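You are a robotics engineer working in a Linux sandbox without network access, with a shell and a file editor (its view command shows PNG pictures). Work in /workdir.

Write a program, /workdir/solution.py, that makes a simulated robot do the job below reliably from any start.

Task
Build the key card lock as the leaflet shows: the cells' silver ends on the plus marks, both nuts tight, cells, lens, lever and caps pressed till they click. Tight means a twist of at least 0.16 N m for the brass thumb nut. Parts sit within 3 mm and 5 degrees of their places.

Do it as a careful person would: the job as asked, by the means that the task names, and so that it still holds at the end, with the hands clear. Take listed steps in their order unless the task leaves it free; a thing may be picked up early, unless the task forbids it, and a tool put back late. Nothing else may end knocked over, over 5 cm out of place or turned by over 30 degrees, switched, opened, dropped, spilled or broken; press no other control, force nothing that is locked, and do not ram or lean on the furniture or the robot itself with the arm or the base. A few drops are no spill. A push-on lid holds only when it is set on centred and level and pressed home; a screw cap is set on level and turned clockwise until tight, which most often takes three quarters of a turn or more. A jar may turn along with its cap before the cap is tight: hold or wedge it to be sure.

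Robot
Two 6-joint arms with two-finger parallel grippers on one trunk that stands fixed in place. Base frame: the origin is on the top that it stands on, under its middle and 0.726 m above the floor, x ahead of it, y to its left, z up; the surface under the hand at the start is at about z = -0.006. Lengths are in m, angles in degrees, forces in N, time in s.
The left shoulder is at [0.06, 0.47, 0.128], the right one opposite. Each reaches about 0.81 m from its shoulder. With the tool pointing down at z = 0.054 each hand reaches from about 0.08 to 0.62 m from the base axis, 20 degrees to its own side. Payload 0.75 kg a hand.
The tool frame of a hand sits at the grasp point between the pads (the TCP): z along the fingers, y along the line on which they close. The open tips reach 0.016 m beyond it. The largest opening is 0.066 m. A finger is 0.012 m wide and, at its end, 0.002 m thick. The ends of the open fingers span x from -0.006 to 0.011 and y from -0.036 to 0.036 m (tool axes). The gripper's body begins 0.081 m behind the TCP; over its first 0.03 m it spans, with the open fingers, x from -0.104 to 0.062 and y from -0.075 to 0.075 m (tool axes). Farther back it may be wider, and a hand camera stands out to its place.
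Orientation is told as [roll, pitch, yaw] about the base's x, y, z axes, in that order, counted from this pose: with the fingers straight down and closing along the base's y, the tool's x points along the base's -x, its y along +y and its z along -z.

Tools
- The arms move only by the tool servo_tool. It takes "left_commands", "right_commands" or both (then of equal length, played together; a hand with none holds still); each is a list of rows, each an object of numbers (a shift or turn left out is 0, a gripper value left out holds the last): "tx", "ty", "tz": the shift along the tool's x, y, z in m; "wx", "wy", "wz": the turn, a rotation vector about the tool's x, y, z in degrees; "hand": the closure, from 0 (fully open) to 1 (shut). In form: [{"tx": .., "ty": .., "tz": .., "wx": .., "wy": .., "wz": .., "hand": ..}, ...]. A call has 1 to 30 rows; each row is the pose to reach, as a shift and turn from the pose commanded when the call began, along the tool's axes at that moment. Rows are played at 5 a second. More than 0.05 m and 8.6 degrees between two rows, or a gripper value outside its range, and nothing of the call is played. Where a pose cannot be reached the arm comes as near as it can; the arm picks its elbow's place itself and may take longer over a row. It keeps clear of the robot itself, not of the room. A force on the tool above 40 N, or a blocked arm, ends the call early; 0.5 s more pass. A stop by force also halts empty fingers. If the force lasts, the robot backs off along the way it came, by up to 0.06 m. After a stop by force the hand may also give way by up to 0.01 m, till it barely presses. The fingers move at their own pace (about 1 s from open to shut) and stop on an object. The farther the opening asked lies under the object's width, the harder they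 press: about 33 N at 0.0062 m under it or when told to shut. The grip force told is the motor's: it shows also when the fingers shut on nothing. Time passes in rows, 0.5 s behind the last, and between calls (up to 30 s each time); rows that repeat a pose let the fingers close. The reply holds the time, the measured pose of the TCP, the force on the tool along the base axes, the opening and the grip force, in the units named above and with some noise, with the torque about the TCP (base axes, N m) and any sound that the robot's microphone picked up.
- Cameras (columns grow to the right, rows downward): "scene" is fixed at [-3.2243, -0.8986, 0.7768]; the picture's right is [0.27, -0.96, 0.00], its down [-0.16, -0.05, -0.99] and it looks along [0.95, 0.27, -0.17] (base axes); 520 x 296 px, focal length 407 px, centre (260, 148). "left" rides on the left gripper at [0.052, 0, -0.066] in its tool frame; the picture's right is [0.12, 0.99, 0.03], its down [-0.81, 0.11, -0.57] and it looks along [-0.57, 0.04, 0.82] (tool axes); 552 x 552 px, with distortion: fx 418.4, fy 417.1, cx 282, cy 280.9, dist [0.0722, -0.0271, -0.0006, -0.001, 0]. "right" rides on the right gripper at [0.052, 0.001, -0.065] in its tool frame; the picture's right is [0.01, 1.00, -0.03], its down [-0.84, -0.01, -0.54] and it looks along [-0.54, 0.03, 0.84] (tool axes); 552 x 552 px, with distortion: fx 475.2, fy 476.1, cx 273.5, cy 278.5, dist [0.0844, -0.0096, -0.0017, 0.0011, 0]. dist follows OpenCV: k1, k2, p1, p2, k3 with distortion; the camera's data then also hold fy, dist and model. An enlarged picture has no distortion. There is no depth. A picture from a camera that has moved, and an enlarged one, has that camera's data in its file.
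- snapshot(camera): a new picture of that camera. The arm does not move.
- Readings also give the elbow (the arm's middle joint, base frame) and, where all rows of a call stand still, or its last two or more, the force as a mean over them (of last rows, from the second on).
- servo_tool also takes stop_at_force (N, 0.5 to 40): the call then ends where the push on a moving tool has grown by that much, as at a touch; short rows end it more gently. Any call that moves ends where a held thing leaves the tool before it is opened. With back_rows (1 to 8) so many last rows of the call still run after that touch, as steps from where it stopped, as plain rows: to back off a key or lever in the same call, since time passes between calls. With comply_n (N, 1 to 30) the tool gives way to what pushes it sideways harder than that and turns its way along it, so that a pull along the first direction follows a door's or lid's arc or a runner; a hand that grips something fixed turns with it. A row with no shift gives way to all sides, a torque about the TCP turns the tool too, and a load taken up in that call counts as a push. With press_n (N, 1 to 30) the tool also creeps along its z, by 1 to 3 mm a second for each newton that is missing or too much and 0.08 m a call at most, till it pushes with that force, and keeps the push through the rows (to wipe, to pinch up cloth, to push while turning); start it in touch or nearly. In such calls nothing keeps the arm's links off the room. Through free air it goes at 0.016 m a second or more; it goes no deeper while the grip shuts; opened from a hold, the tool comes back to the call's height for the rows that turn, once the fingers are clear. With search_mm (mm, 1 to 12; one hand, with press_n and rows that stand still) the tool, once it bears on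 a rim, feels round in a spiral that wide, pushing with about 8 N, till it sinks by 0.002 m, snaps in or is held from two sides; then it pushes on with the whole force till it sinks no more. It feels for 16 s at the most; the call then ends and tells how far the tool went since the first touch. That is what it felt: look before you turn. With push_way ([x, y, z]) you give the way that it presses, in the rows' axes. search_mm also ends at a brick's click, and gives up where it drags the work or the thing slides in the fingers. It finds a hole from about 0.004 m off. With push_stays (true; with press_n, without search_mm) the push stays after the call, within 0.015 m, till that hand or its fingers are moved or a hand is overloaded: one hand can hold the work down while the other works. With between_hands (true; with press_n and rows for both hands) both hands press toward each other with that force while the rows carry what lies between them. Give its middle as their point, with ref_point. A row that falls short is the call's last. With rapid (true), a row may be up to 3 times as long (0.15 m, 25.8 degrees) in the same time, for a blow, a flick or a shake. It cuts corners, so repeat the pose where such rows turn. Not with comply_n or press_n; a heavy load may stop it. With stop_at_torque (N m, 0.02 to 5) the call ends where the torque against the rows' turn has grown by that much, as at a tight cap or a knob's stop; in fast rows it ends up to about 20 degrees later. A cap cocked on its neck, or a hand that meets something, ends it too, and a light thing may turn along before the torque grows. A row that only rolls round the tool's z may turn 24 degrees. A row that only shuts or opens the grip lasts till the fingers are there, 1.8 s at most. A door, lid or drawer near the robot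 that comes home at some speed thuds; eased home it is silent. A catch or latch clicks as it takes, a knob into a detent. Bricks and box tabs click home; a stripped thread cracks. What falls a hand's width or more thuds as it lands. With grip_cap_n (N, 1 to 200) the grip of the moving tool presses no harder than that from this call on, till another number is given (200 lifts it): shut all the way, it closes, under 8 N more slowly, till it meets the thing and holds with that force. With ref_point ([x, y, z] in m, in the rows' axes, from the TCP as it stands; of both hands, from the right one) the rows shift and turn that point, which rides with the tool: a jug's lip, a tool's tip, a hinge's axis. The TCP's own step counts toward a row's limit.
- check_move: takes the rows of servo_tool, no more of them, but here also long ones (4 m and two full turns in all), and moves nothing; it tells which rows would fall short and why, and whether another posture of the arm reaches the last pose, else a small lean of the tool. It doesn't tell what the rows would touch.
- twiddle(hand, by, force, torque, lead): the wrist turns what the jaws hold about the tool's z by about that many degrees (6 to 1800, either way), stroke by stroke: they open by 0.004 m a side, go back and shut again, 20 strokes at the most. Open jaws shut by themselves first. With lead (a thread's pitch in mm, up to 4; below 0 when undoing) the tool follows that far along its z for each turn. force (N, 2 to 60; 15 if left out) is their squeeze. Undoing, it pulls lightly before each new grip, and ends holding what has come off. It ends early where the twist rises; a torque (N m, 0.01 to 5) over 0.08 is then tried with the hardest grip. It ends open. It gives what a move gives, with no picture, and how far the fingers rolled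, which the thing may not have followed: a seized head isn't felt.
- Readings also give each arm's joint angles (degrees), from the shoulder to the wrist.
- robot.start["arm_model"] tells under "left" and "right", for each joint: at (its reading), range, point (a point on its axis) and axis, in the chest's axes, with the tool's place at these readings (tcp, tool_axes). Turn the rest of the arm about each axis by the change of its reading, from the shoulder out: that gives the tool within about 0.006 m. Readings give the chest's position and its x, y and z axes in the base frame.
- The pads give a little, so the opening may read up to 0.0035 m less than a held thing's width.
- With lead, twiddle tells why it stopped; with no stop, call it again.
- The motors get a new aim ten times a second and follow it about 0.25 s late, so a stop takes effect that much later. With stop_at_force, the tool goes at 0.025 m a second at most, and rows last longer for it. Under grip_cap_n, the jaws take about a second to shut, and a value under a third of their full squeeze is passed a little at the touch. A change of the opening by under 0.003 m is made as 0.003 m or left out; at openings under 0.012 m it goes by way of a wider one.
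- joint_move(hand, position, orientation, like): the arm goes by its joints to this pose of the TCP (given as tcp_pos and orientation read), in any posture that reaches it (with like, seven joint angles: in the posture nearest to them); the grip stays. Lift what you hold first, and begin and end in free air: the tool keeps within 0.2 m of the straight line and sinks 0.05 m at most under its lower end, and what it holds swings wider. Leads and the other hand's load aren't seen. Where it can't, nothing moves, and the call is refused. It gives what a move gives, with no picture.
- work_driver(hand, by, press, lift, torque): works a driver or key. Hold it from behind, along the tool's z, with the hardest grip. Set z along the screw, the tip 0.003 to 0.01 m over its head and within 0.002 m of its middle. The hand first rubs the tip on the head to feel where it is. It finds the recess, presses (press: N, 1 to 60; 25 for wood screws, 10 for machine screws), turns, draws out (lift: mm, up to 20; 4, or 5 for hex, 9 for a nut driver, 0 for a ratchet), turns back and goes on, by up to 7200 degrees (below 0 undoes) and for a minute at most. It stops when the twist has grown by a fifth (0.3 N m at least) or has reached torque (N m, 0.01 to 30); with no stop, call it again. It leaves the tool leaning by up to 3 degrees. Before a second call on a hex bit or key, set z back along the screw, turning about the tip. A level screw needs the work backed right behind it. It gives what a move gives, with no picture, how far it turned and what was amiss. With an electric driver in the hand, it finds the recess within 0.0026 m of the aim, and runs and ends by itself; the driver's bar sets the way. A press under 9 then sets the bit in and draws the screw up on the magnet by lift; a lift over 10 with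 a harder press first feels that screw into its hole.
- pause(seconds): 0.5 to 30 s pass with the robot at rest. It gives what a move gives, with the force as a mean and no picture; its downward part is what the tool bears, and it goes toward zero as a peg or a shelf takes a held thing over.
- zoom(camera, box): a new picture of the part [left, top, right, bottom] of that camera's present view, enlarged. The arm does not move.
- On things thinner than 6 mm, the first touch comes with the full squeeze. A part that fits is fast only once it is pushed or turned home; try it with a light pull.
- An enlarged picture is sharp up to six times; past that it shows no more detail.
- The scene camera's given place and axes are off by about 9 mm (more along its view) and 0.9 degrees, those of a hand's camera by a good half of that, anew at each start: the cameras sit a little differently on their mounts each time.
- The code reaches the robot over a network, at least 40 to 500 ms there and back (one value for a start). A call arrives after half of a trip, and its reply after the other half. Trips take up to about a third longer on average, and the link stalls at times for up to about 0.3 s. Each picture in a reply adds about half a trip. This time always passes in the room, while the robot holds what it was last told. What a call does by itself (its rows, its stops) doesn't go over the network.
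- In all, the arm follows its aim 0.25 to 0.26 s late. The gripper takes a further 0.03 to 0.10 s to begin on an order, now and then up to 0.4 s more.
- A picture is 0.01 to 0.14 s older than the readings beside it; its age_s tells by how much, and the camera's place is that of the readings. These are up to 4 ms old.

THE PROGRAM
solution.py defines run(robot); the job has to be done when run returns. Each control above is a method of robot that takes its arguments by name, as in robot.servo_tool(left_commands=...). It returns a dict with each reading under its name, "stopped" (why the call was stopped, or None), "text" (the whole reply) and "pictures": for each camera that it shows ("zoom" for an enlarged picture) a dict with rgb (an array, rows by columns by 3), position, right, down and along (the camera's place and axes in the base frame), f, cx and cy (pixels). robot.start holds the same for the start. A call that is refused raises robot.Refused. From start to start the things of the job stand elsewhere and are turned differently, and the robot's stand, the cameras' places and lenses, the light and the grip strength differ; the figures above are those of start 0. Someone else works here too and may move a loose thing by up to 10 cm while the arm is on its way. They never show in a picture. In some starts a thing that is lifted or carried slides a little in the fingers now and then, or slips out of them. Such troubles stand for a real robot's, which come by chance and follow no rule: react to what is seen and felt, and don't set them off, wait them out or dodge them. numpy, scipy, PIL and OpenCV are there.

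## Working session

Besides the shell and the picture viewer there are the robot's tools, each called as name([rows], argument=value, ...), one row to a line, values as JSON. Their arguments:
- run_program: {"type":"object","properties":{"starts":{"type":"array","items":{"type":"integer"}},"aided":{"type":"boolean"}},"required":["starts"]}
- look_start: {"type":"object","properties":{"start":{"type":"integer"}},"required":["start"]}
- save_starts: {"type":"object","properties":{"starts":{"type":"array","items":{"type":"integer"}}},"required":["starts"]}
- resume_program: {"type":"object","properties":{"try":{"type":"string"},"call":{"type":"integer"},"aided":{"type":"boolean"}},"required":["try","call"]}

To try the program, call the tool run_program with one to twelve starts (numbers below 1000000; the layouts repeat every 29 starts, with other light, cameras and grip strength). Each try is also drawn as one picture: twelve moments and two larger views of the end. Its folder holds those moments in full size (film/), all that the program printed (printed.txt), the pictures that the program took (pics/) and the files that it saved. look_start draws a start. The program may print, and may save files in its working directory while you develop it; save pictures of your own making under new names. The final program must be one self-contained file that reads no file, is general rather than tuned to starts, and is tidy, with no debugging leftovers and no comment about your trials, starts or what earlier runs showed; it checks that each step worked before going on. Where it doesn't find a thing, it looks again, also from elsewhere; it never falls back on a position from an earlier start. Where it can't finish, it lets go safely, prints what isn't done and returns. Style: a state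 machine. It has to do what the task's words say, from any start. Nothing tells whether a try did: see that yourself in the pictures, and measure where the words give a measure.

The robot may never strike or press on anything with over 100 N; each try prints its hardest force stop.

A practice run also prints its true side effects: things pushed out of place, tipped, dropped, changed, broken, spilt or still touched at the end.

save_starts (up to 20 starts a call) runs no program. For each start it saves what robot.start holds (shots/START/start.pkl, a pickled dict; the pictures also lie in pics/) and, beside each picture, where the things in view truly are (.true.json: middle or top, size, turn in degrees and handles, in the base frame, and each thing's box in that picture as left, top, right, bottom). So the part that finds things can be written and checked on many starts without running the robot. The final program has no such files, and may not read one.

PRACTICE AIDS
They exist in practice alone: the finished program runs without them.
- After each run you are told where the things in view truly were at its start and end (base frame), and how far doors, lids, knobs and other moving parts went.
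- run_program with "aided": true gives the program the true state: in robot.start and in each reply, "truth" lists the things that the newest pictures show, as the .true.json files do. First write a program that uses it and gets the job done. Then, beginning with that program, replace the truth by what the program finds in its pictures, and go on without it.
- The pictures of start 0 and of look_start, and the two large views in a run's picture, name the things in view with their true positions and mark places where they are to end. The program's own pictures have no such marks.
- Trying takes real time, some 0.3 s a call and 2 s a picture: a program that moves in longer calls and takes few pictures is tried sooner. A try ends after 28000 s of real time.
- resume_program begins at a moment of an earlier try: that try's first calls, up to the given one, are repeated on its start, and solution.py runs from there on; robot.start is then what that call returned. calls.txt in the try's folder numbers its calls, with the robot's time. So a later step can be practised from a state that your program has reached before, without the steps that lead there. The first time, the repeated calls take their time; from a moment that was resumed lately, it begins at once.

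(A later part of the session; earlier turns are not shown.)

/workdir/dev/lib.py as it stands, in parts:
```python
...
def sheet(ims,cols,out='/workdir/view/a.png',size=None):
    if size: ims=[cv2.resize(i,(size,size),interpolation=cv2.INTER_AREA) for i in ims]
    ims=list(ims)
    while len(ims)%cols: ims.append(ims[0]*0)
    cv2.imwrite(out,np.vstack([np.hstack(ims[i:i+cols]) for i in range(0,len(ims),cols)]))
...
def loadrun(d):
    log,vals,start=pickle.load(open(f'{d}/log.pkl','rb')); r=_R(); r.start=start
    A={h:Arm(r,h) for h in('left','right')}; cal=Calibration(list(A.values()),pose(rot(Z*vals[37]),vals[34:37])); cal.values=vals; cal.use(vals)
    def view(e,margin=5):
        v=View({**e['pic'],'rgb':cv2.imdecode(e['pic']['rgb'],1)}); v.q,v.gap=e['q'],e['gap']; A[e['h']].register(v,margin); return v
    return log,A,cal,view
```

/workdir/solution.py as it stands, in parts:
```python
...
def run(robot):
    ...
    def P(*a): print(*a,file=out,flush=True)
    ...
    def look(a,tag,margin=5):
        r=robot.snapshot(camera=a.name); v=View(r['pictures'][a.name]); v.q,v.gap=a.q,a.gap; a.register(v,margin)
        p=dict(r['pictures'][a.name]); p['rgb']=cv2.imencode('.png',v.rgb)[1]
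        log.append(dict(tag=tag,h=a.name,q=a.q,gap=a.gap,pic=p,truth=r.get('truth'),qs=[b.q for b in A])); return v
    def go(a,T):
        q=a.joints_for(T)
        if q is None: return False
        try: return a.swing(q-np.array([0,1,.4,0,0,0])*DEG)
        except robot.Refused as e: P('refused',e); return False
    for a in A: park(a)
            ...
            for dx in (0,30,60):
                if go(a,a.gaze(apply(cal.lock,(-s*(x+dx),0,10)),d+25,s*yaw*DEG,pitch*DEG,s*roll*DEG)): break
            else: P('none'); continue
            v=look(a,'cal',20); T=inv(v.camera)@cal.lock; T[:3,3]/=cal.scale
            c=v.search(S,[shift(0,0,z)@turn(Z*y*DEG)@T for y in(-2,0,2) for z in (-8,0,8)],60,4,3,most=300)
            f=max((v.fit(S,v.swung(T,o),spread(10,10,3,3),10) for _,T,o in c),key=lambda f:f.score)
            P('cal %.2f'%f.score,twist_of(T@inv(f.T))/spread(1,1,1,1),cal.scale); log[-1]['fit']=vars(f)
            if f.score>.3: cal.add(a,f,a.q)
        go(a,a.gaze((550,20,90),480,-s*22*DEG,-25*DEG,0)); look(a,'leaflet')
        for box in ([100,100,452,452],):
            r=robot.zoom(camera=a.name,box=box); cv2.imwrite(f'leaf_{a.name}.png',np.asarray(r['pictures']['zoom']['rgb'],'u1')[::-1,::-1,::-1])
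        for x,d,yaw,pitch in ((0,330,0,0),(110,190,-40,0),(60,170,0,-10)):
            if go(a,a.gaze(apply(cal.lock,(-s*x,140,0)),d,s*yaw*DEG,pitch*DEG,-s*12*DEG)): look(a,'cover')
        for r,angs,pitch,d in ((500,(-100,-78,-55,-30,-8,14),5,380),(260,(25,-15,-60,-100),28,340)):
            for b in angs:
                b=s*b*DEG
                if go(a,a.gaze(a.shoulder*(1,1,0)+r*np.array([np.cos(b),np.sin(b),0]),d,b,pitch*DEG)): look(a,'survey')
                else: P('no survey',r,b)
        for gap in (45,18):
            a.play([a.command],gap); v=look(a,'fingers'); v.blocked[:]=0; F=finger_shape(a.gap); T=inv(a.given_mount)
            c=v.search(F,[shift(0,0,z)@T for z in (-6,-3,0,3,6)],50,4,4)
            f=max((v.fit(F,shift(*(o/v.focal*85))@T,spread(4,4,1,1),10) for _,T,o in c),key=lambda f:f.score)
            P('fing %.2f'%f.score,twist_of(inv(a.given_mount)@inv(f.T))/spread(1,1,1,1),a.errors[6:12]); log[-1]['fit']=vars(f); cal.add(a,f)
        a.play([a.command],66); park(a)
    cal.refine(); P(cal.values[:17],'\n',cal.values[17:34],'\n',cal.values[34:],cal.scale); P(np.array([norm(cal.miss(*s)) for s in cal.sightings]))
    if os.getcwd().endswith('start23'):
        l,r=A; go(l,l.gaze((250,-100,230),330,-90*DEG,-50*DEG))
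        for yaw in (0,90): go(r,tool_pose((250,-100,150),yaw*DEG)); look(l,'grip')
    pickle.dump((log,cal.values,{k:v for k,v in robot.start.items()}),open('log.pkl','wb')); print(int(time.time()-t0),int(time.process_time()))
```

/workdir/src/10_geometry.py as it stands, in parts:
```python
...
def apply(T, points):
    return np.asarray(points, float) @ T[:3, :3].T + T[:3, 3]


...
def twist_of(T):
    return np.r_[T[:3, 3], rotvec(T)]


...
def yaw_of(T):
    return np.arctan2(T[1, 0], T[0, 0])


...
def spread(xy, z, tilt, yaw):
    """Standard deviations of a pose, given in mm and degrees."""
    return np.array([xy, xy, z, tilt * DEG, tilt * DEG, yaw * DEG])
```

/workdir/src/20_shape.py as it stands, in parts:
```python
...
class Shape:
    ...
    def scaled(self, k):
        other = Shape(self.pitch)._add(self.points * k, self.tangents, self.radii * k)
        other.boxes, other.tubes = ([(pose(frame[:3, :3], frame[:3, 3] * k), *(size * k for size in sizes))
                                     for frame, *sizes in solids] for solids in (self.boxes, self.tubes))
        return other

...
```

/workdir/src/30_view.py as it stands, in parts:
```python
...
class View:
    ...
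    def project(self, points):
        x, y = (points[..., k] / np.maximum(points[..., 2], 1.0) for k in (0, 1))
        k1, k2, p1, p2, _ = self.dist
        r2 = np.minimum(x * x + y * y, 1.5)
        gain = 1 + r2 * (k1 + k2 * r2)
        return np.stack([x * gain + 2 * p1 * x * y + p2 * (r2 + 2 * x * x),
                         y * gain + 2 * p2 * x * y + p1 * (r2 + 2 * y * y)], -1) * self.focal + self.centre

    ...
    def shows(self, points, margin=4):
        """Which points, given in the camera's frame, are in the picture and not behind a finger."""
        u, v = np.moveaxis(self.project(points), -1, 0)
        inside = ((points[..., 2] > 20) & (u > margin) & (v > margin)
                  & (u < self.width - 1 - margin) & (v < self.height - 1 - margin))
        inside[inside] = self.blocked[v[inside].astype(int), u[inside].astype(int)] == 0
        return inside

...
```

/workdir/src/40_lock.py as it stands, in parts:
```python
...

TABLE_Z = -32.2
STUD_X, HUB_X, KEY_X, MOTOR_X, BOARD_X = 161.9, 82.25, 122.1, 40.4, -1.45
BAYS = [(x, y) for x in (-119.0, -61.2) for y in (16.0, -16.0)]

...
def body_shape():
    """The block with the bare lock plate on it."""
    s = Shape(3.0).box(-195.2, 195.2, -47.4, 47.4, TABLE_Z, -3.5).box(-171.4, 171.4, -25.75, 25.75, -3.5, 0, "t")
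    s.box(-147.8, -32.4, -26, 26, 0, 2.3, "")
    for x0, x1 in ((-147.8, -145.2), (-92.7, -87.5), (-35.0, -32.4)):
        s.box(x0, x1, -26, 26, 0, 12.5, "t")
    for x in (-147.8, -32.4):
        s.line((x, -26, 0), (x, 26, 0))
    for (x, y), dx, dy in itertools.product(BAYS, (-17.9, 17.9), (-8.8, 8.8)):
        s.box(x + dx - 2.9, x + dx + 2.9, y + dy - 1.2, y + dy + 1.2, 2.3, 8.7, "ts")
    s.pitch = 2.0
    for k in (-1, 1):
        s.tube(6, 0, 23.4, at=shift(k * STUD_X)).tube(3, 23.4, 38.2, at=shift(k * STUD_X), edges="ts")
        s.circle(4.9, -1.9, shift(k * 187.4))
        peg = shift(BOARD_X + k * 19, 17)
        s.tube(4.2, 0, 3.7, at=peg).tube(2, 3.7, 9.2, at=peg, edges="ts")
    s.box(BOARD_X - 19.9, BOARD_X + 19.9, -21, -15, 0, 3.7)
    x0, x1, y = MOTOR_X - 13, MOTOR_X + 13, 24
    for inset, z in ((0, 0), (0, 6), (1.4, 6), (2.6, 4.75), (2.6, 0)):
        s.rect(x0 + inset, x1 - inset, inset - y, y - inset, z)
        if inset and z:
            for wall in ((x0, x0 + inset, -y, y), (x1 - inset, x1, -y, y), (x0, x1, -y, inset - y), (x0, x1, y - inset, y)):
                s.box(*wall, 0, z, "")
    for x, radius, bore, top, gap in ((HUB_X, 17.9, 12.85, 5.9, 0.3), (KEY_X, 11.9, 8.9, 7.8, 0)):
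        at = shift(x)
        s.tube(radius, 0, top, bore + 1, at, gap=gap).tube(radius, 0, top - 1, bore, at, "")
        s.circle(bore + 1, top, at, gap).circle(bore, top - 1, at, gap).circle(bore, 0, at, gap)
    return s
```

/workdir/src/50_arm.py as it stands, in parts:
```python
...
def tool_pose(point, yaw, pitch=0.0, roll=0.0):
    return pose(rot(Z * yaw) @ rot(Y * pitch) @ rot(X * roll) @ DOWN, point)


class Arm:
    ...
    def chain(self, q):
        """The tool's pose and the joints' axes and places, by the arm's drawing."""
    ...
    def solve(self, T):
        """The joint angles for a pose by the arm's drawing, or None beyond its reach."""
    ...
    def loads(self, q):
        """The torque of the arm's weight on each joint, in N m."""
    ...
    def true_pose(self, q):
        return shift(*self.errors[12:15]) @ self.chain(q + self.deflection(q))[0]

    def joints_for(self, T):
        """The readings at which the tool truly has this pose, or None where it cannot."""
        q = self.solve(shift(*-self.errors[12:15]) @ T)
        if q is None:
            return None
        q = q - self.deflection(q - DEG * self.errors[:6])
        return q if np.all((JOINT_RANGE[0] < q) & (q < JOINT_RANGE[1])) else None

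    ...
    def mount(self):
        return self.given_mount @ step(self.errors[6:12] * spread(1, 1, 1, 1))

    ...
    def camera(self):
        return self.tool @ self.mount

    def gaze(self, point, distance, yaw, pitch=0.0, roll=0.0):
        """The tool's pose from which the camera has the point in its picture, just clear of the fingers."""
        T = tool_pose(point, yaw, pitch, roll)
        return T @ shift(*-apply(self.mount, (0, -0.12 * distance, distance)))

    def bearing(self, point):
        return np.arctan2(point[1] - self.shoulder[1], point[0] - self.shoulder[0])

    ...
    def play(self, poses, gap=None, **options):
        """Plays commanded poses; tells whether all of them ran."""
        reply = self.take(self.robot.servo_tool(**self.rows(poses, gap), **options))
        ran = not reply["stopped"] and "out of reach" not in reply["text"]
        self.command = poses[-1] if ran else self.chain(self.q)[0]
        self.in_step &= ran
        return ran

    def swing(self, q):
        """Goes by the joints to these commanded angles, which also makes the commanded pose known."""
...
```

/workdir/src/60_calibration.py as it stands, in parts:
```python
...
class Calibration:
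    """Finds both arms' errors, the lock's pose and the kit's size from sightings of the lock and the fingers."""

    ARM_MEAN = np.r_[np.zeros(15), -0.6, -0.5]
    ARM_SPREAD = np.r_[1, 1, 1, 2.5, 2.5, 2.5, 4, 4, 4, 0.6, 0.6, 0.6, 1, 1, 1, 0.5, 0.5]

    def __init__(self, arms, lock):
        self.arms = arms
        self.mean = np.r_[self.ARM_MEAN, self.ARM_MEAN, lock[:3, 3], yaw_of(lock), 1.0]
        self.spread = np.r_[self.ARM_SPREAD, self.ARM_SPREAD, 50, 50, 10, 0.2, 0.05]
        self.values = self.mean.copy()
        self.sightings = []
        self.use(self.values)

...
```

View /workdir/view/a.png

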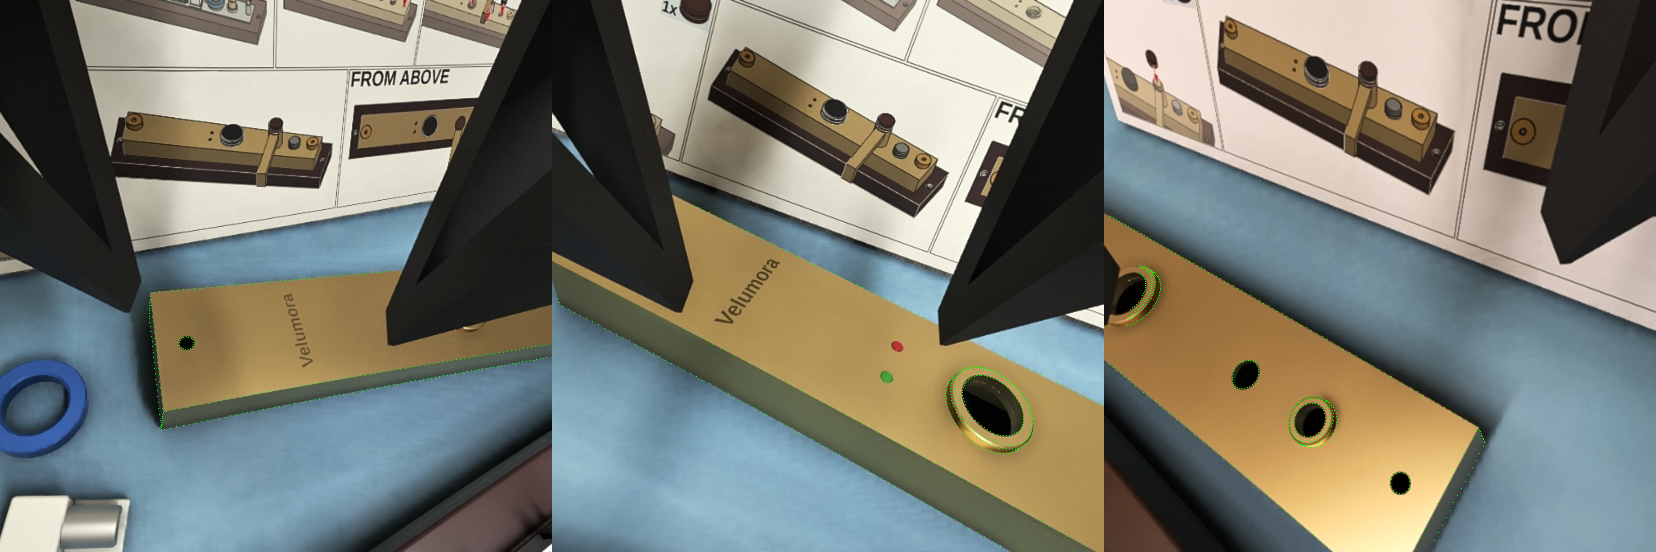

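```bash
cd /workdir; python - <<'E'
s=open('src/40_lock.py').read()
for a,b in (("TABLE_Z = -32.2","TABLE_Z = -32.8"),("161.9, 82.25, 122.1, 40.4, -1.45","162.5, 82.5, 122.5, 40.5, -1.5"),("(-119.0, -61.2)","(-119.5, -61.5)"),
 ("195.2","196"),("47.4","47.6"),("171.4","172"),("25.75","25.9"),("-147.8","-148.5"),("-32.4","-32.5"),("-145.2","-145.9"),("(-92.7, -87.5)","(-93.1, -87.9)"),("-35.0","-35.1"),("(-17.9, 17.9)","(-18, 18)"),
 ("23.4","23.5"),("38.2","38.4"),("187.4","188.2"),("(HUB_X, 17.9, 12.85, 5.9, 0.3), (KEY_X, 11.9, 8.9, 7.8, 0)","(HUB_X, 18, 12.9, 5.9, 0.3), (KEY_X, 12, 8.95, 7.8, 0)"),("19.9","20")):
    assert a in s,a; s=s.replace(a,b)
open('src/40_lock.py','w').write(s)
s=open('src/60_calibration.py').read()
s=s.replace("np.r_[1, 1, 1, 2.5, 2.5, 2.5, 4, 4, 4, 0.6, 0.6, 0.6, 1, 1, 1, 0.5, 0.5]","np.r_[1.5, 0.6, 0.6, 3, 3, 3, 4, 4, 12, 0.6, 0.6, 0.6, 0.7, 0.7, 0.7, 0.4, 0.4]").replace("yaw_of(lock), 1.0]","yaw_of(lock), 0.97]")
open('src/60_calibration.py','w').write(s)
s=open('solution.py').read()
s=s.replace("""        try: return a.swing(q-np.array([0,1,.4,0,0,0])*DEG)
""","""        try:
            q0=a.q; qc=q-np.array([0,1,.4,0,0,0])*DEG; ok=a.swing(qc); moves.append((a.name,q0,qc,a.q,a.force)); return ok
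""").replace("log=[];","log=[]; moves=[]; trims=[];")
i=s.index("        go(a,a.gaze((550,20,90)"); j=s.index("        for gap in (45,18):")
s=s[:i]+"""        go(a,a.gaze(apply(cal.lock,(0,240,60)),520,-s*22*DEG,-15*DEG,0)); look(a,'leaflet')
        for x,y in ((40,170),(130,20),(380,60),(280,230),(530,260),(560,450),(380,560),(330,400),(150,290)):
            p=np.array([x,s*y,0]); b=a.bearing(p)
            if any(go(a,a.gaze(p,d,b+dy*DEG,pitch*DEG)) for d in (370,320) for dy in (0,s*60,-s*60,s*110) for pitch in (14,5,22,-5)): look(a,'survey')
            else: P('no survey',x,y)
        go(a,tool_pose((330,s*330,200),0))
"""+s[j:]
s=s.replace("T=inv(a.given_mount)\n","T=inv(a.mount)\n").replace("for z in (-6,-3,0,3,6)],50,4,4)","for z in (-6,-3,0,3,6)],30,4,4)")
i=s.index("    if os.getcwd()"); j=s.index("    pickle.dump")
s=s[:i]+"""    a=A[1]; rng=np.random.default_rng(1); SS=S.scaled(cal.scale); B=cal.lock
    q0=a.joints_for(tool_pose(apply(B,(70,0,50)),0)); a.swing(q0-np.array([0,4,2,0,0,0])*DEG)
    def tr(tag,qs):
        a.play([a.chain(q)[0] for q in qs]); v=a.look(); M=v.fit(SS,inv(v.camera)@B,spread(5,5,2,2),10).T; trims.append((tag,qs[-1],a.q,inv(a.mount@M)))
    tr('0',[q0]); w=np.array([0,0,0,1,1,1])*DEG
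    for tag,ks in (('W1',(1.5,1.5,0)),('W2',(1.8,1.8,1.2,.6,0)),('WD',(1.2,-1,.8,-.6,.4,-.2,0))):
        for i in range(7): q=q0+rng.uniform(-.4,.4,6)*w; tr(tag,[q+k*w for k in ks])
    for i in range(1,5): tr('S',[q+np.array([0,.3*i,0,0,0,0])*DEG])
    go(a,tool_pose((150,-400,250),0))
    pickle.dump((moves,trims),open('moves.pkl','wb'))
"""+s[j:]
open('solution.py','w').write(s)
E
```

```text
(no output)
```

run_program(starts=[0,15,23,34,35,1,2,3,4,7,12,18], aided=true)

```text
start 0: the program ran to its end; ended at 132 s after 141 calls; force stops 0; side effects: none; picture: runs/013_start0/film.png
truly, at the start (base frame, m): lock motor middle [0.414, 0.246, 0.002], turned 148.0 degrees; spring ring middle [0.463, 0.242, -0.001], turned -95.0 degrees; lock cover middle [0.403, 0.037, 0.01], turned -109.0 degrees; orange lock cell middle [0.485, 0.451, 0.0], turned -90.0 degrees; orange lock cell middle [0.289, 0.31, 0.0], turned 93.0 degrees; door lever middle [0.388, -0.19, 0.004], turned 177.0 degrees; card lock leaflet middle [0.6, 0.074, 0.122], turned -100.0 degrees
truly, at the end (base frame, m): reader coil middle [0.375, -0.259, -0.001], turned 21.0 degrees; lock motor middle [0.414, 0.246, 0.002], turned 148.0 degrees; spring ring middle [0.463, 0.242, -0.001], turned -95.0 degrees; lock cover middle [0.403, 0.037, 0.01], turned -109.0 degrees; orange lock cell middle [0.289, 0.31, 0.0], turned 93.0 degrees; orange lock cell middle [0.331, -0.395, 0.0], turned 26.0 degrees; brass thumb nut middle [0.21, -0.269, 0.0], turned 86.0 degrees; reader lens middle [0.471, -0.304, 0.0], turned -5.0 degrees; door lever middle [0.388, -0.19, 0.004], turned 177.0 degrees; carton of spare cells middle [0.539, 0.577, 0.022], turned -117.0 degrees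; carton of blank cards middle [0.496, -0.49, 0.023], turned -115.0 degrees
225 9

start 15: the program ran to its end; ended at 149 s after 142 calls; force stops 0; side effects: none; picture: runs/013_start15/film.png
truly, at the start (base frame, m): circuit board middle [0.514, 0.337, 0.006], turned -139.0 degrees; lock cover middle [0.424, 0.116, 0.016], turned 87.0 degrees; reader lens middle [0.359, 0.42, 0.005], turned 49.0 degrees; door lever middle [0.409, -0.168, 0.018], turned -180.0 degrees; card lock leaflet middle [0.607, 0.051, 0.127], turned -88.0 degrees; carton of spare cells middle [0.497, 0.589, 0.03], turned -104.0 degrees
truly, at the end (base frame, m): circuit board middle [0.514, 0.337, 0.006], turned -139.0 degrees; lock motor middle [0.546, -0.281, 0.008], turned 17.0 degrees; spring ring middle [0.228, -0.416, 0.004], turned -130.0 degrees; key cylinder middle [0.258, -0.201, 0.01], turned 13.0 degrees; lock cover middle [0.424, 0.116, 0.016], turned 87.0 degrees; orange lock cell middle [0.257, -0.288, 0.005], turned 109.0 degrees; reader lens middle [0.359, 0.42, 0.005], turned 49.0 degrees; door lever middle [0.409, -0.168, 0.018], turned -180.0 degrees; lever cap middle [0.398, -0.279, 0.004], turned -180.0 degrees; wooden spindle holder middle [0.331, -0.216, 0.009], turned -81.0 degrees; carton of spare cells middle [0.497, 0.589, 0.03], turned -104.0 degrees; carton of blank cards middle [0.446, -0.478, 0.026], turned -83.0 degrees
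240 9

start 23: the program ran to its end; ended at 175 s after 141 calls; force stops 0; side effects: none; picture: runs/013_start23/film.png
truly, at the start (base frame, m): lock motor middle [0.514, -0.3, 0.007], turned -111.0 degrees; lock cover middle [0.394, 0.027, 0.015], turned -91.0 degrees; orange lock cell middle [0.579, 0.306, 0.005], turned -2.0 degrees; orange lock cell middle [0.37, 0.23, 0.005], turned 21.0 degrees; brass thumb nut middle [0.389, -0.208, 0.005], turned -26.0 degrees; door lever middle [0.392, -0.287, 0.009], turned -176.0 degrees; card lock leaflet middle [0.586, -0.039, 0.135], turned -91.0 degrees
truly, at the end (base frame, m): circuit board middle [0.585, 0.365, 0.005], turned 81.0 degrees; lock motor middle [0.514, -0.3, 0.007], turned -111.0 degrees; spring ring middle [0.207, -0.441, 0.004], turned -11.0 degrees; key cylinder middle [0.412, -0.36, 0.009], turned 98.0 degrees; lock cover middle [0.394, 0.027, 0.015], turned -91.0 degrees; orange lock cell middle [0.579, 0.306, 0.005], turned -2.0 degrees; orange lock cell middle [0.461, 0.444, 0.005], turned -47.0 degrees; orange lock cell middle [0.433, 0.338, 0.005], turned 159.0 degrees; orange lock cell middle [0.37, 0.23, 0.005], turned 21.0 degrees; brass thumb nut middle [0.389, -0.208, 0.005], turned -26.0 degrees; reader lens middle [0.236, -0.268, 0.004], turned 101.0 degrees; door lever middle [0.392, -0.287, 0.009], turned -176.0 degrees; lever cap middle [0.175, -0.271, 0.004], turned -44.0 degrees; wooden spindle holder middle [0.269, -0.181, 0.009], turned -127.0 degrees; carton of blank cards middle [0.487, -0.479, 0.03], turned -46.0 degrees; carton of spare cells middle [0.552, 0.592, 0.03], turned -95.0 degrees
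252 9

start 34: the program ran to its end; ended at 134 s after 141 calls; force stops 0; side effects: none; picture: runs/013_start34/film.png
truly, at the start (base frame, m): circuit board middle [0.48, 0.347, 0.001], turned -108.0 degrees; lock motor middle [0.479, -0.337, 0.003], turned -46.0 degrees; lever hub middle [0.255, -0.448, 0.002], turned -36.0 degrees; lock cover middle [0.434, 0.011, 0.01], turned -82.0 degrees; reader lens middle [0.075, -0.142, 0.0], turned 123.0 degrees; door lever middle [0.406, -0.327, 0.005], turned 43.0 degrees; carton of blank cards middle [0.491, -0.465, 0.023], turned -83.0 degrees; carton of spare cells middle [0.515, 0.502, 0.022], turned -73.0 degrees; wooden spindle holder middle [0.251, -0.272, 0.004], turned -59.0 degrees
truly, at the end (base frame, m): circuit board middle [0.48, 0.347, 0.001], turned -108.0 degrees; lock motor middle [0.479, -0.337, 0.003], turned -46.0 degrees; lever hub middle [0.255, -0.448, 0.002], turned -36.0 degrees; square spindle middle [0.251, -0.272, 0.024], turned 13.0 degrees; key cylinder middle [0.221, -0.346, 0.005], turned 23.0 degrees; lock cover middle [0.434, 0.011, 0.01], turned -82.0 degrees; orange lock cell middle [0.116, -0.237, 0.0], turned -19.0 degrees; orange lock cell middle [0.339, 0.264, 0.0], turned -80.0 degrees; reader lens middle [0.075, -0.142, 0.0], turned 123.0 degrees; door lever middle [0.406, -0.327, 0.005], turned 43.0 degrees; wooden spindle holder middle [0.251, -0.272, 0.004], turned -59.0 degrees; carton of spare cells middle [0.515, 0.502, 0.022], turned -73.0 degrees; carton of blank cards middle [0.491, -0.465, 0.023], turned -83.0 degrees
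233 9

start 35: the program ran to its end; ended at 132 s after 141 calls; force stops 0; side effects: none; picture: runs/013_start35/film.png
truly, at the start (base frame, m): lock motor middle [0.393, 0.275, 0.007], turned 61.0 degrees; spring ring middle [0.481, -0.321, 0.003], turned 45.0 degrees; key cylinder middle [0.48, -0.273, 0.009], turned 33.0 degrees; lock cover middle [0.353, 0.057, 0.015], turned -102.0 degrees; orange lock cell middle [0.324, -0.364, 0.005], turned -111.0 degrees; keyhole cap middle [0.39, -0.172, 0.004], turned -81.0 degrees; door lever middle [0.328, -0.227, 0.01], turned -86.0 degrees; card lock leaflet middle [0.563, 0.084, 0.128], turned -94.0 degrees; carton of blank cards middle [0.482, -0.468, 0.03], turned -90.0 degrees
truly, at the end (base frame, m): reader coil middle [0.489, 0.455, 0.003], turned 155.0 degrees; lock motor middle [0.393, 0.275, 0.007], turned 61.0 degrees; spring ring middle [0.481, -0.321, 0.003], turned 45.0 degrees; key cylinder middle [0.48, -0.273, 0.009], turned 33.0 degrees; lock cover middle [0.353, 0.057, 0.015], turned -102.0 degrees; orange lock cell middle [0.324, -0.364, 0.005], turned -111.0 degrees; orange lock cell middle [0.311, 0.345, 0.005], turned -142.0 degrees; brass thumb nut middle [0.265, -0.21, 0.005], turned -118.0 degrees; reader lens middle [0.33, 0.438, 0.004], turned -144.0 degrees; door lever middle [0.328, -0.227, 0.01], turned -86.0 degrees; lever cap middle [0.16, -0.325, 0.004], turned -128.0 degrees; carton of spare cells middle [0.532, 0.549, 0.03], turned -133.0 degrees; carton of blank cards middle [0.482, -0.468, 0.03], turned -90.0 degrees
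221 9

start 1: the program ran to its end; ended at 136 s after 141 calls; force stops 0; side effects: none; picture: runs/013_start1/film.png
truly, at the start (base frame, m): circuit board middle [0.476, 0.264, -0.002], turned 67.0 degrees; reader coil middle [0.143, 0.019, -0.004], turned 30.0 degrees; lock motor middle [0.078, -0.336, 0.0], turned 178.0 degrees; spring ring middle [0.201, 0.472, -0.004], turned 53.0 degrees; square spindle middle [0.143, -0.242, 0.022], turned 70.0 degrees; key cylinder middle [0.202, -0.32, 0.003], turned -32.0 degrees; lock cover middle [0.391, -0.048, 0.008], turned 85.0 degrees; orange lock cell middle [0.61, 0.378, -0.002], turned 108.0 degrees; orange lock cell middle [0.405, 0.208, -0.002], turned 60.0 degrees; orange lock cell middle [0.222, -0.389, -0.002], turned -23.0 degrees; orange lock cell middle [0.521, 0.416, -0.002], turned 134.0 degrees; brass thumb nut middle [0.015, -0.315, -0.002], turned -31.0 degrees; brass thumb nut middle [0.045, -0.214, -0.002], turned 124.0 degrees; reader lens middle [0.248, 0.4, -0.003], turned -40.0 degrees; keyhole cap middle [0.324, 0.329, -0.003], turned 111.0 degrees; door lever middle [0.389, -0.302, 0.003], turned 135.0 degrees
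truly, at the end (base frame, m): circuit board middle [0.476, 0.264, -0.002], turned 67.0 degrees; reader coil middle [0.143, 0.019, -0.004], turned 30.0 degrees; lock motor middle [0.078, -0.336, 0.0], turned 178.0 degrees; lever hub middle [0.442, -0.417, 0.0], turned 15.0 degrees; spring ring middle [0.201, 0.472, -0.004], turned 53.0 degrees; square spindle middle [0.143, -0.242, 0.022], turned 70.0 degrees; key cylinder middle [0.202, -0.32, 0.003], turned -32.0 degrees; lock cover middle [0.391, -0.048, 0.008], turned 85.0 degrees; orange lock cell middle [0.61, 0.378, -0.002], turned 108.0 degrees; orange lock cell middle [0.405, 0.208, -0.002], turned 60.0 degrees; orange lock cell middle [0.222, -0.389, -0.002], turned -23.0 degrees; orange lock cell middle [0.521, 0.416, -0.002], turned 134.0 degrees; brass thumb nut middle [0.015, -0.315, -0.002], turned -31.0 degrees; brass thumb nut middle [0.045, -0.214, -0.002], turned 124.0 degrees; reader lens middle [0.248, 0.4, -0.003], turned -40.0 degrees; keyhole cap middle [0.324, 0.329, -0.003], turned 111.0 degrees
227 9

start 2: the program crashed; ended at 81 s after 89 calls; force stops 0; side effects: none; picture: runs/013_start2/film.png
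truly, at the start (base frame, m): circuit board middle [0.223, 0.463, 0.004], turned 162.0 degrees; reader coil middle [0.366, 0.359, 0.002], turned 41.0 degrees; lock motor middle [0.377, -0.386, 0.006], turned -52.0 degrees; square spindle middle [0.377, -0.13, 0.028], turned 165.0 degrees; lock cover middle [0.424, 0.13, 0.014], turned 101.0 degrees; orange lock cell middle [0.285, 0.401, 0.004], turned -41.0 degrees; orange lock cell middle [0.311, -0.312, 0.004], turned -80.0 degrees; reader lens middle [0.146, -0.06, 0.003], turned 73.0 degrees; keyhole cap middle [0.365, 0.507, 0.003], turned -167.0 degrees; door lever middle [0.455, -0.149, 0.009], turned 89.0 degrees; wooden spindle holder middle [0.377, -0.13, 0.008], turned -88.0 degrees; card lock leaflet middle [0.576, 0.169, 0.137], turned -79.0 degrees; carton of spare cells middle [0.474, 0.62, 0.028], turned -89.0 degrees
truly, at the end (base frame, m): circuit board middle [0.223, 0.463, 0.004], turned 162.0 degrees; reader coil middle [0.366, 0.359, 0.002], turned 41.0 degrees; lock motor middle [0.377, -0.386, 0.006], turned -52.0 degrees; spring ring middle [0.21, -0.169, 0.002], turned 16.0 degrees; lock cover middle [0.424, 0.13, 0.014], turned 101.0 degrees; orange lock cell middle [0.285, 0.401, 0.004], turned -41.0 degrees; orange lock cell middle [0.311, -0.312, 0.004], turned -80.0 degrees; reader lens middle [0.146, -0.06, 0.003], turned 73.0 degrees; door lever middle [0.455, -0.149, 0.009], turned 89.0 degrees; wooden spindle holder middle [0.377, -0.13, 0.008], turned -88.0 degrees; card lock leaflet middle [0.576, 0.169, 0.137], turned -79.0 degrees; carton of spare cells middle [0.474, 0.62, 0.028], turned -89.0 degrees
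Traceback (most recent call last):
  File "solution.py", line 57, in run
    tr('0',[q0]); w=np.array([0,0,0,1,1,1])*DEG
    ~~^^^^^^^^^^
  File "solution.py", line 56, in tr
    a.play([a.chain(q)[0] for q in qs]); v=a.look(); M=v.fit(SS,inv(v.camera)@B,spread(5,5,2,2),10).T; trims.append((tag,qs[-1],a.q,inv(a.mount@M)))
    ~~~~~~^^^^^^^^^^^^^^^^^^^^^^^^^^^^^
  File "/workdir/src/50_arm.py", line 149, in play
    reply = self.take(self.robot.servo_tool(**self.rows(poses, gap), **options))
                      ~~~~~~~~~~~~~~~~~~~~~^^^^^^^^^^^^^^^^^^^^^^^^^^^^^^^^^^^^
Refused: row 1 steps farther than a row can; nothing moved

start 3: the program ran to its end; ended at 176 s after 142 calls; force stops 0; side effects: none; picture: runs/013_start3/film.png
truly, at the start (base frame, m): circuit board middle [0.203, 0.238, 0.005], turned -150.0 degrees; reader coil middle [-0.04, 0.193, 0.003], turned -173.0 degrees; lock motor middle [-0.045, 0.28, 0.007], turned -118.0 degrees; lever hub middle [0.069, 0.151, 0.006], turned 90.0 degrees; spring ring middle [0.232, -0.516, 0.003], turned -4.0 degrees; key cylinder middle [0.287, -0.413, 0.009], turned 18.0 degrees; lock cover middle [0.317, -0.072, 0.015], turned -79.0 degrees; orange lock cell middle [0.158, 0.349, 0.004], turned -176.0 degrees; orange lock cell middle [0.605, -0.38, 0.004], turned 35.0 degrees; orange lock cell middle [0.288, 0.173, 0.004], turned -148.0 degrees; orange lock cell middle [0.297, 0.283, 0.004], turned 178.0 degrees; brass thumb nut middle [0.445, -0.385, 0.004], turned 179.0 degrees; brass thumb nut middle [0.197, -0.377, 0.004], turned 99.0 degrees; reader lens middle [0.118, -0.057, 0.004], turned 43.0 degrees; keyhole cap middle [0.38, -0.353, 0.003], turned -75.0 degrees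; door lever middle [0.494, -0.271, 0.009], turned -179.0 degrees
truly, at the end (base frame, m): circuit board middle [0.203, 0.238, 0.005], turned -150.0 degrees; reader coil middle [-0.04, 0.193, 0.003], turned -173.0 degrees; lock motor middle [-0.045, 0.28, 0.007], turned -118.0 degrees; lever hub middle [0.069, 0.151, 0.006], turned 90.0 degrees; spring ring middle [0.232, -0.516, 0.003], turned -4.0 degrees; key cylinder middle [0.287, -0.413, 0.009], turned 18.0 degrees; lock cover middle [0.317, -0.072, 0.015], turned -79.0 degrees; orange lock cell middle [0.158, 0.349, 0.004], turned -176.0 degrees; orange lock cell middle [0.605, -0.38, 0.004], turned 35.0 degrees; orange lock cell middle [0.288, 0.173, 0.004], turned -148.0 degrees; orange lock cell middle [0.297, 0.283, 0.004], turned 178.0 degrees; brass thumb nut middle [0.445, -0.385, 0.004], turned 179.0 degrees; brass thumb nut middle [0.197, -0.377, 0.004], turned 99.0 degrees; reader lens middle [0.118, -0.057, 0.004], turned 43.0 degrees; keyhole cap middle [0.38, -0.353, 0.003], turned -75.0 degrees; door lever middle [0.494, -0.271, 0.009], turned -179.0 degrees
251 9

start 4: the program ran to its end; ended at 132 s after 141 calls; force stops 0; side effects: none; picture: runs/013_start4/film.png
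truly, at the start (base frame, m): circuit board middle [0.077, 0.266, 0.005], turned -51.0 degrees; reader coil middle [0.296, -0.431, 0.004], turned 122.0 degrees; lock motor middle [0.452, 0.295, 0.007], turned 8.0 degrees; lever hub middle [0.239, -0.392, 0.007], turned 139.0 degrees; spring ring middle [0.23, 0.237, 0.004], turned -33.0 degrees; square spindle middle [0.374, -0.253, 0.027], turned -17.0 degrees; key cylinder middle [0.407, -0.33, 0.009], turned -78.0 degrees; lock cover middle [0.373, -0.037, 0.014], turned -91.0 degrees; orange lock cell middle [0.297, 0.192, 0.005], turned -51.0 degrees; orange lock cell middle [0.292, 0.353, 0.005], turned -122.0 degrees; orange lock cell middle [0.385, 0.22, 0.005], turned 84.0 degrees; brass thumb nut middle [0.254, -0.456, 0.005], turned -36.0 degrees; brass thumb nut middle [0.199, 0.166, 0.005], turned -33.0 degrees; reader lens middle [0.496, -0.504, 0.004], turned 90.0 degrees; keyhole cap middle [0.262, -0.54, 0.004], turned -139.0 degrees; door lever middle [0.174, -0.166, 0.009], turned 80.0 degrees
truly, at the end (base frame, m): circuit board middle [0.077, 0.266, 0.005], turned -51.0 degrees; reader coil middle [0.296, -0.431, 0.004], turned 122.0 degrees; lock motor middle [0.452, 0.295, 0.007], turned 8.0 degrees; lever hub middle [0.239, -0.392, 0.007], turned 139.0 degrees; spring ring middle [0.23, 0.237, 0.004], turned -33.0 degrees; square spindle middle [0.374, -0.253, 0.027], turned -17.0 degrees; key cylinder middle [0.407, -0.33, 0.009], turned -78.0 degrees; lock cover middle [0.373, -0.037, 0.014], turned -91.0 degrees; orange lock cell middle [0.297, 0.192, 0.005], turned -51.0 degrees; orange lock cell middle [0.292, 0.353, 0.005], turned -122.0 degrees; orange lock cell middle [0.385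, 0.22, 0.005], turned 84.0 degrees; orange lock cell middle [0.125, -0.585, 0.005], turned -121.0 degrees; brass thumb nut middle [0.254, -0.456, 0.005], turned -36.0 degrees; brass thumb nut middle [0.199, 0.166, 0.005], turned -33.0 degrees; reader lens middle [0.496, -0.504, 0.004], turned 90.0 degrees; keyhole cap middle [0.262, -0.54, 0.004], turned -139.0 degrees
237 9

start 7: the program ran to its end; ended at 160 s after 140 calls; force stops 0; side effects: none; picture: runs/013_start7/film.png
truly, at the start (base frame, m): circuit board middle [0.112, 0.211, 0.006], turned 23.0 degrees; reader coil middle [-0.07, -0.247, 0.004], turned -99.0 degrees; lock motor middle [0.585, 0.371, 0.008], turned -12.0 degrees; lever hub middle [0.443, 0.387, 0.008], turned -15.0 degrees; spring ring middle [0.325, 0.59, 0.004], turned 20.0 degrees; key cylinder middle [0.098, -0.145, 0.01], turned 56.0 degrees; lock cover middle [0.375, 0.022, 0.016], turned -95.0 degrees; orange lock cell middle [0.238, 0.44, 0.005], turned 95.0 degrees; orange lock cell middle [0.344, -0.337, 0.005], turned -145.0 degrees; orange lock cell middle [0.234, 0.312, 0.005], turned -133.0 degrees; orange lock cell middle [0.196, -0.397, 0.005], turned -69.0 degrees; brass thumb nut middle [0.379, -0.193, 0.006], turned 55.0 degrees; brass thumb nut middle [0.162, 0.017, 0.006], turned -152.0 degrees; reader lens middle [0.469, 0.23, 0.005], turned -33.0 degrees; keyhole cap middle [0.124, -0.071, 0.005], turned -166.0 degrees; door lever middle [0.077, -0.29, 0.01], turned -81.0 degrees
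truly, at the end (base frame, m): circuit board middle [0.112, 0.211, 0.006], turned 23.0 degrees; reader coil middle [-0.07, -0.247, 0.004], turned -99.0 degrees; lock motor middle [0.585, 0.371, 0.008], turned -12.0 degrees; lever hub middle [0.443, 0.387, 0.008], turned -15.0 degrees; spring ring middle [0.325, 0.59, 0.004], turned 20.0 degrees; square spindle middle [0.229, -0.194, 0.03], turned -168.0 degrees; key cylinder middle [0.098, -0.145, 0.01], turned 56.0 degrees; lock cover middle [0.375, 0.022, 0.016], turned -95.0 degrees; orange lock cell middle [0.238, 0.44, 0.005], turned 95.0 degrees; orange lock cell middle [0.344, -0.337, 0.005], turned -145.0 degrees; orange lock cell middle [0.234, 0.312, 0.005], turned -133.0 degrees; orange lock cell middle [0.196, -0.397, 0.005], turned -69.0 degrees; brass thumb nut middle [0.379, -0.193, 0.006], turned 55.0 degrees; brass thumb nut middle [0.162, 0.017, 0.006], turned -152.0 degrees; reader lens middle [0.469, 0.23, 0.005], turned -33.0 degrees; keyhole cap middle [0.124, -0.071, 0.005], turned -166.0 degrees
260 9

start 12: the program ran to its end; ended at 127 s after 141 calls; force stops 0; side effects: none; picture: runs/013_start12/film.png
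truly, at the start (base frame, m): circuit board middle [0.471, 0.414, -0.001], turned -93.0 degrees; reader coil middle [0.528, -0.197, -0.003], turned -146.0 degrees; lock motor middle [0.195, 0.316, 0.001], turned 107.0 degrees; lever hub middle [0.308, -0.269, 0.0], turned 140.0 degrees; spring ring middle [0.454, -0.331, -0.003], turned 100.0 degrees; square spindle middle [0.236, -0.135, 0.021], turned -58.0 degrees; key cylinder middle [0.21, -0.32, 0.003], turned -27.0 degrees; lock cover middle [0.41, 0.033, 0.008], turned -97.0 degrees; orange lock cell middle [0.046, 0.332, -0.002], turned -120.0 degrees; orange lock cell middle [0.36, 0.254, -0.002], turned 38.0 degrees; orange lock cell middle [0.318, 0.385, -0.002], turned -21.0 degrees; orange lock cell middle [0.305, -0.337, -0.002], turned -84.0 degrees; brass thumb nut middle [0.317, 0.514, -0.002], turned -173.0 degrees; brass thumb nut middle [0.085, 0.138, -0.002], turned -118.0 degrees; reader lens middle [0.307, 0.345, -0.002], turned -73.0 degrees; keyhole cap middle [0.254, -0.299, -0.003], turned -144.0 degrees
truly, at the end (base frame, m): circuit board middle [0.471, 0.414, -0.001], turned -93.0 degrees; reader coil middle [0.528, -0.197, -0.003], turned -146.0 degrees; lock motor middle [0.195, 0.316, 0.001], turned 107.0 degrees; lever hub middle [0.308, -0.269, 0.0], turned 140.0 degrees; spring ring middle [0.454, -0.331, -0.003], turned 100.0 degrees; key cylinder middle [0.21, -0.32, 0.003], turned -27.0 degrees; lock cover middle [0.41, 0.033, 0.008], turned -97.0 degrees; orange lock cell middle [0.046, 0.332, -0.002], turned -120.0 degrees; orange lock cell middle [0.36, 0.254, -0.002], turned 38.0 degrees; orange lock cell middle [0.318, 0.385, -0.002], turned -21.0 degrees; orange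 lock cell middle [0.305, -0.337, -0.002], turned -84.0 degrees; brass thumb nut middle [0.317, 0.514, -0.002], turned -173.0 degrees; brass thumb nut middle [0.085, 0.138, -0.002], turned -118.0 degrees; reader lens middle [0.307, 0.345, -0.002], turned -73.0 degrees; keyhole cap middle [0.254, -0.299, -0.003], turned -144.0 degrees; door lever middle [0.417, -0.26, 0.003], turned 64.0 degrees
224 10

start 18: the program ran to its end; ended at 135 s after 140 calls; force stops 0; side effects: none; picture: runs/013_start18/film.png
truly, at the start (base frame, m): circuit board middle [0.451, 0.264, 0.007], turned -156.0 degrees; reader coil middle [0.237, -0.397, 0.005], turned -154.0 degrees; lock motor middle [0.507, 0.369, 0.009], turned -59.0 degrees; lever hub middle [0.13, 0.291, 0.008], turned -168.0 degrees; spring ring middle [0.199, -0.034, 0.005], turned -113.0 degrees; key cylinder middle [0.232, -0.096, 0.011], turned 168.0 degrees; lock cover middle [0.373, -0.018, 0.016], turned -84.0 degrees; orange lock cell middle [0.067, 0.229, 0.006], turned 161.0 degrees; orange lock cell middle [0.098, 0.063, 0.006], turned 171.0 degrees; orange lock cell middle [0.155, -0.384, 0.006], turned -179.0 degrees; orange lock cell middle [0.521, -0.344, 0.006], turned -37.0 degrees; brass thumb nut middle [0.286, 0.243, 0.007], turned -30.0 degrees; brass thumb nut middle [0.354, -0.447, 0.007], turned 110.0 degrees; reader lens middle [0.279, 0.331, 0.006], turned -10.0 degrees; keyhole cap middle [0.346, -0.343, 0.006], turned 15.0 degrees; door lever middle [0.408, -0.31, 0.018], turned -170.0 degrees
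truly, at the end (base frame, m): circuit board middle [0.451, 0.264, 0.007], turned -156.0 degrees; reader coil middle [0.237, -0.397, 0.005], turned -154.0 degrees; lock motor middle [0.507, 0.369, 0.009], turned -59.0 degrees; lever hub middle [0.13, 0.291, 0.008], turned -168.0 degrees; spring ring middle [0.199, -0.034, 0.005], turned -113.0 degrees; square spindle middle [0.222, -0.325, 0.029], turned -23.0 degrees; lock cover middle [0.373, -0.018, 0.016], turned -84.0 degrees; orange lock cell middle [0.067, 0.229, 0.006], turned 161.0 degrees; orange lock cell middle [0.098, 0.063, 0.006], turned 171.0 degrees; orange lock cell middle [0.155, -0.384, 0.006], turned -179.0 degrees; orange lock cell middle [0.521, -0.344, 0.006], turned -37.0 degrees; brass thumb nut middle [0.286, 0.243, 0.007], turned -30.0 degrees; brass thumb nut middle [0.354, -0.447, 0.007], turned 110.0 degrees; reader lens middle [0.279, 0.331, 0.006], turned -10.0 degrees; keyhole cap middle [0.346, -0.343, 0.006], turned 15.0 degrees; door lever middle [0.408, -0.31, 0.018], turned -170.0 degrees
230 9
```

```bash
cd /workdir; grep -h -E "refused|none|no survey" runs/013*/log.txt | cut -c1-250| sort | uniq -c; grep -h over runs/013*/log.txt | awk '{printf "%s ",$3}'; echo; grep -h "^cal" runs/013*/log.txt | awk '{print $2}' | sort | head -5 | xargs; cat > dev/an13.py <<'E'
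from lib import *
W={}; Fr=[]
for d in sorted(glob.glob('/workdir/runs/013*')):
    if not os.path.exists(d+'/log.pkl'): continue
    log,A,cal,view=loadrun(d); moves,trims=pickle.load(open(d+'/moves.pkl','rb')); a=A['right']
    k=[t['size'][0] for e in log for t in e['truth'] if t['name']=='lock cover'][0]/.353
    fm=[(round(e['fit']['score'],2),round(float(norm((A[e['h']].mount@e['fit']['T'])[:3,3])),1)) for e in log if e['tag']=='fingers']
    print(d[-7:],'k %.3f %.3f'%(k,cal.scale),fm,cal.values[[8,25]])
    for tag in('W1','W2','WD'):
        e=np.array([twist_of(inv(a.true_pose(qc))@cal.lock@T)/spread(1,1,1,1) for t,qc,q,T in trims if t==tag]); W.setdefault(tag,[]).append(e.std(0,ddof=1))
    e=np.array([twist_of(inv(a.true_pose(q))@cal.lock@T)/spread(1,1,1,1) for t,qc,q,T in trims if t[0]=='W']); W.setdefault('read',[]).append(e.std(0))
    T0=trims[-5][3]; b=a.q[0]
    if len(W['W1'])<5: print(*[apply(cal.lock,t[3][:3,3])-apply(cal.lock,T0[:3,3]) for t in trims[-4:]])
    for h,q0,qc,q,f in moves: Fr.append((d[-7:]+h[0],(q-q0)/DEG,(q-qc)/DEG,A[h].loads(q)))
for t in W: print(t,np.median(W[t],0),np.max(W[t],0))
pickle.dump(Fr,open('/tmp/fr.pkl','wb'))
for j in range(6):
    out=[]
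    for n in sorted({f[0] for f in Fr}):
        D=np.array([(np.sign(f[1][j]),f[3][j],f[2][j]) for f in Fr if f[0]==n and abs(f[1][j])>2])
        M=np.c_[np.ones(len(D)),D[:,1],-D[:,0],-D[:,0]*abs(D[:,1])]; c=np.linalg.solve(M.T@M+np.diag([1,.01,.01,.01]),M.T@D[:,2]); out.append(np.r_[c,(M@c-D[:,2]).std()])
    print(j,'coef',np.mean(out,0),'sd',np.std(out,0),'load',D[:,1].min().round(2),D[:,1].max().round(2))
E
cd dev; python an13.py
```

```text
[0.65 [0.68 [0.57 [0.64 [0.61 [0.62 [0.7 [0.68 [0.59 [0.62 [0.61 [0.65 [0.57 [0.69 [0.54 [0.53 [0.69 [0.68 [0.64 [0.68 [0.54 [0.57 [0.62 [0.65 
0.49 0.56 0.57 0.58 0.58
_start0 k 0.932 0.932 [(0.91, 0.6), (0.91, 0.9), (0.96, 0.3), (0.89, 0.1)] [-16.44 -12.23]
[0.07 0.11 0.  ] [ 0.13  0.21 -1.14] [-0.3  -0.77 -5.84] [-0.35 -0.92 -7.55]
_start1 k 1.014 1.011 [(0.92, 0.4), (0.89, 1.0), (0.91, 0.1), (0.9, 0.3)] [-2.92  9.36]
[-0.34  0.03 -0.81] [-0.48 -0.09 -1.47] [-1.1  -1.4  -6.65] [-1.13 -1.35 -6.8 ]
start12 k 0.949 0.948 [(0.92, 0.2), (0.9, 0.2), (0.94, 0.1), (0.88, 0.3)] [-2.23 -3.45]
[ 0.22  1.03 -0.25] [ 0.97  1.13 -0.82] [-1.08  0.24 -5.79] [-0.51  0.47 -6.26]
start15 k 1.025 1.024 [(0.93, 0.1), (0.87, 0.3), (0.93, 0.1), (0.87, 0.2)] [-4.13 -5.59]
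[ 0.14  0.26 -0.02] [ 0.17 -0.87 -4.35] [ 0.14 -0.98 -5.27] [ 0.25 -0.83 -7.38]
start18 k 0.958 0.955 [(0.88, 0.2), (0.87, 2.2), (0.94, 0.6), (0.89, 1.7)] [ -7.29 -15.64]
start23 k 0.932 0.929 [(0.95, 0.2), (0.9, 1.0), (0.92, 0.1), (0.84, 0.2)] [-3.14 19.8 ]
_start3 k 1.011 1.008 [(0.88, 0.4), (0.86, 1.2), (0.87, 0.2), (0.79, 0.9)] [-3.98 -8.34]
start34 k 0.980 0.979 [(0.91, 0.2), (0.82, 0.1), (0.94, 0.1), (0.86, 0.4)] [-0.68 -7.57]
start35 k 1.028 1.027 [(0.93, 0.4), (0.85, 0.5), (0.96, 0.1), (0.87, 0.1)] [-4.7   0.89]
_start4 k 0.924 0.923 [(0.94, 0.2), (0.89, 0.8), (0.93, 0.1), (0.8, 0.8)] [ 8.81 -8.27]
_start7 k 1.008 1.006 [(0.94, 0.1), (0.87, 1.3), (0.92, 0.2), (0.89, 1.2)] [-1.42 -9.99]
W1 [0.48 0.79 1.03 0.2  0.14 0.16] [0.95 1.17 1.45 0.3  0.81 0.22]
W2 [0.45 0.6  0.28 0.14 0.13 0.14] [0.62 0.77 0.69 0.24 0.22 0.21]
WD [0.3  0.48 0.2  0.12 0.1  0.11] [0.71 0.74 0.62 0.23 0.27 0.15]
read [0.19 0.14 0.1  0.05 0.07 0.05] [0.29 0.31 0.26 0.11 0.52 0.1 ]
0 coef [0.   0.   0.24 0.   0.1 ] sd [0.04 0.   0.03 0.   0.02] load 0.0 0.0
1 coef [0.11 0.17 0.64 0.07 0.1 ] sd [0.05 0.01 0.1  0.02 0.02] load -0.07 8.35
2 coef [ 0.    0.1   0.65 -0.03  0.14] sd [0.02 0.01 0.89 0.25 0.03] load 3.42 3.73
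3 coef [-0.01  0.34  0.19  0.43  0.11] sd [0.04 0.35 0.06 0.3  0.03] load -0.33 0.24
4 coef [ 0.01  0.46  0.3  -0.01  0.12] sd [0.05 0.42 0.08 0.69 0.03] load -0.13 0.09
5 coef [ 0.01 -0.1   0.28  0.12  0.15] sd [0.04 0.36 0.05 0.34 0.03] load -0.01 0.03
```

```bash
cd /workdir/dev; python - <<'E'
from lib import *
ims=[];maps=[]
for d in sorted(glob.glob('/workdir/runs/013*')):
    if not os.path.exists(d+'/log.pkl'): continue
    log,A,cal,view=loadrun(d); T={t['name']:t for e in log for t in e['truth']}
    t=T['card lock leaflet']; print(d[-7:],t['size'],apply(inv(cal.lock),np.array(t['centre'])*1e3).round(),round(t['yaw']-yaw_of(cal.lock)/DEG),[T[n]['size'] for n in T if 'carton' in n],[n for n in T if not any(k in n for k in('lock','carton','lever','key','reader','nut','board','ring','spindle'))])
    gx,gy=np.meshgrid(np.arange(850,-200,-3.),np.arange(850,-850,-3.),indexing='ij'); P=np.dstack([gx,gy,0*gx+cal.lock[2,3]+TABLE_Z*cal.scale]); best=np.zeros(gx.shape)+9; im=np.zeros(gx.shape+(3,),'u1')
    if len(maps)>=6: continue
    for e in log:
        if e['tag'] not in('survey','leaflet'): continue
        v=view(e); p=apply(inv(v.camera),P); ok=v.shows(p); c=cv2.remap(v.rgb,v.project(p).astype('f4'),None,1); d=P-v.camera[:3,3]; q=norm(d[...,:2],axis=2)/abs(d[...,2]); m=ok&(q<best); im[m]=c[m]; best[m]=q[m]
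    for x in range(-100,801,100): im[np.argmin(abs(gx[:,0]-x)),::8]=255,0,0
    for y in range(-800,801,100): im[::8,np.argmin(abs(gy[0]-y))]=255,0,0
    maps.append(im[...,::-1])
sheet(maps,3)
E
```

```text
_start0 [0.406, 0.186, 0.257] [-55. 315.  95.] -4 [[0.114, 0.23, 0.058], [0.107, 0.225, 0.057]] []Traceback (most recent call last):
  File "<stdin>", line 6, in <module>
KeyError: 'card lock leaflet'
```

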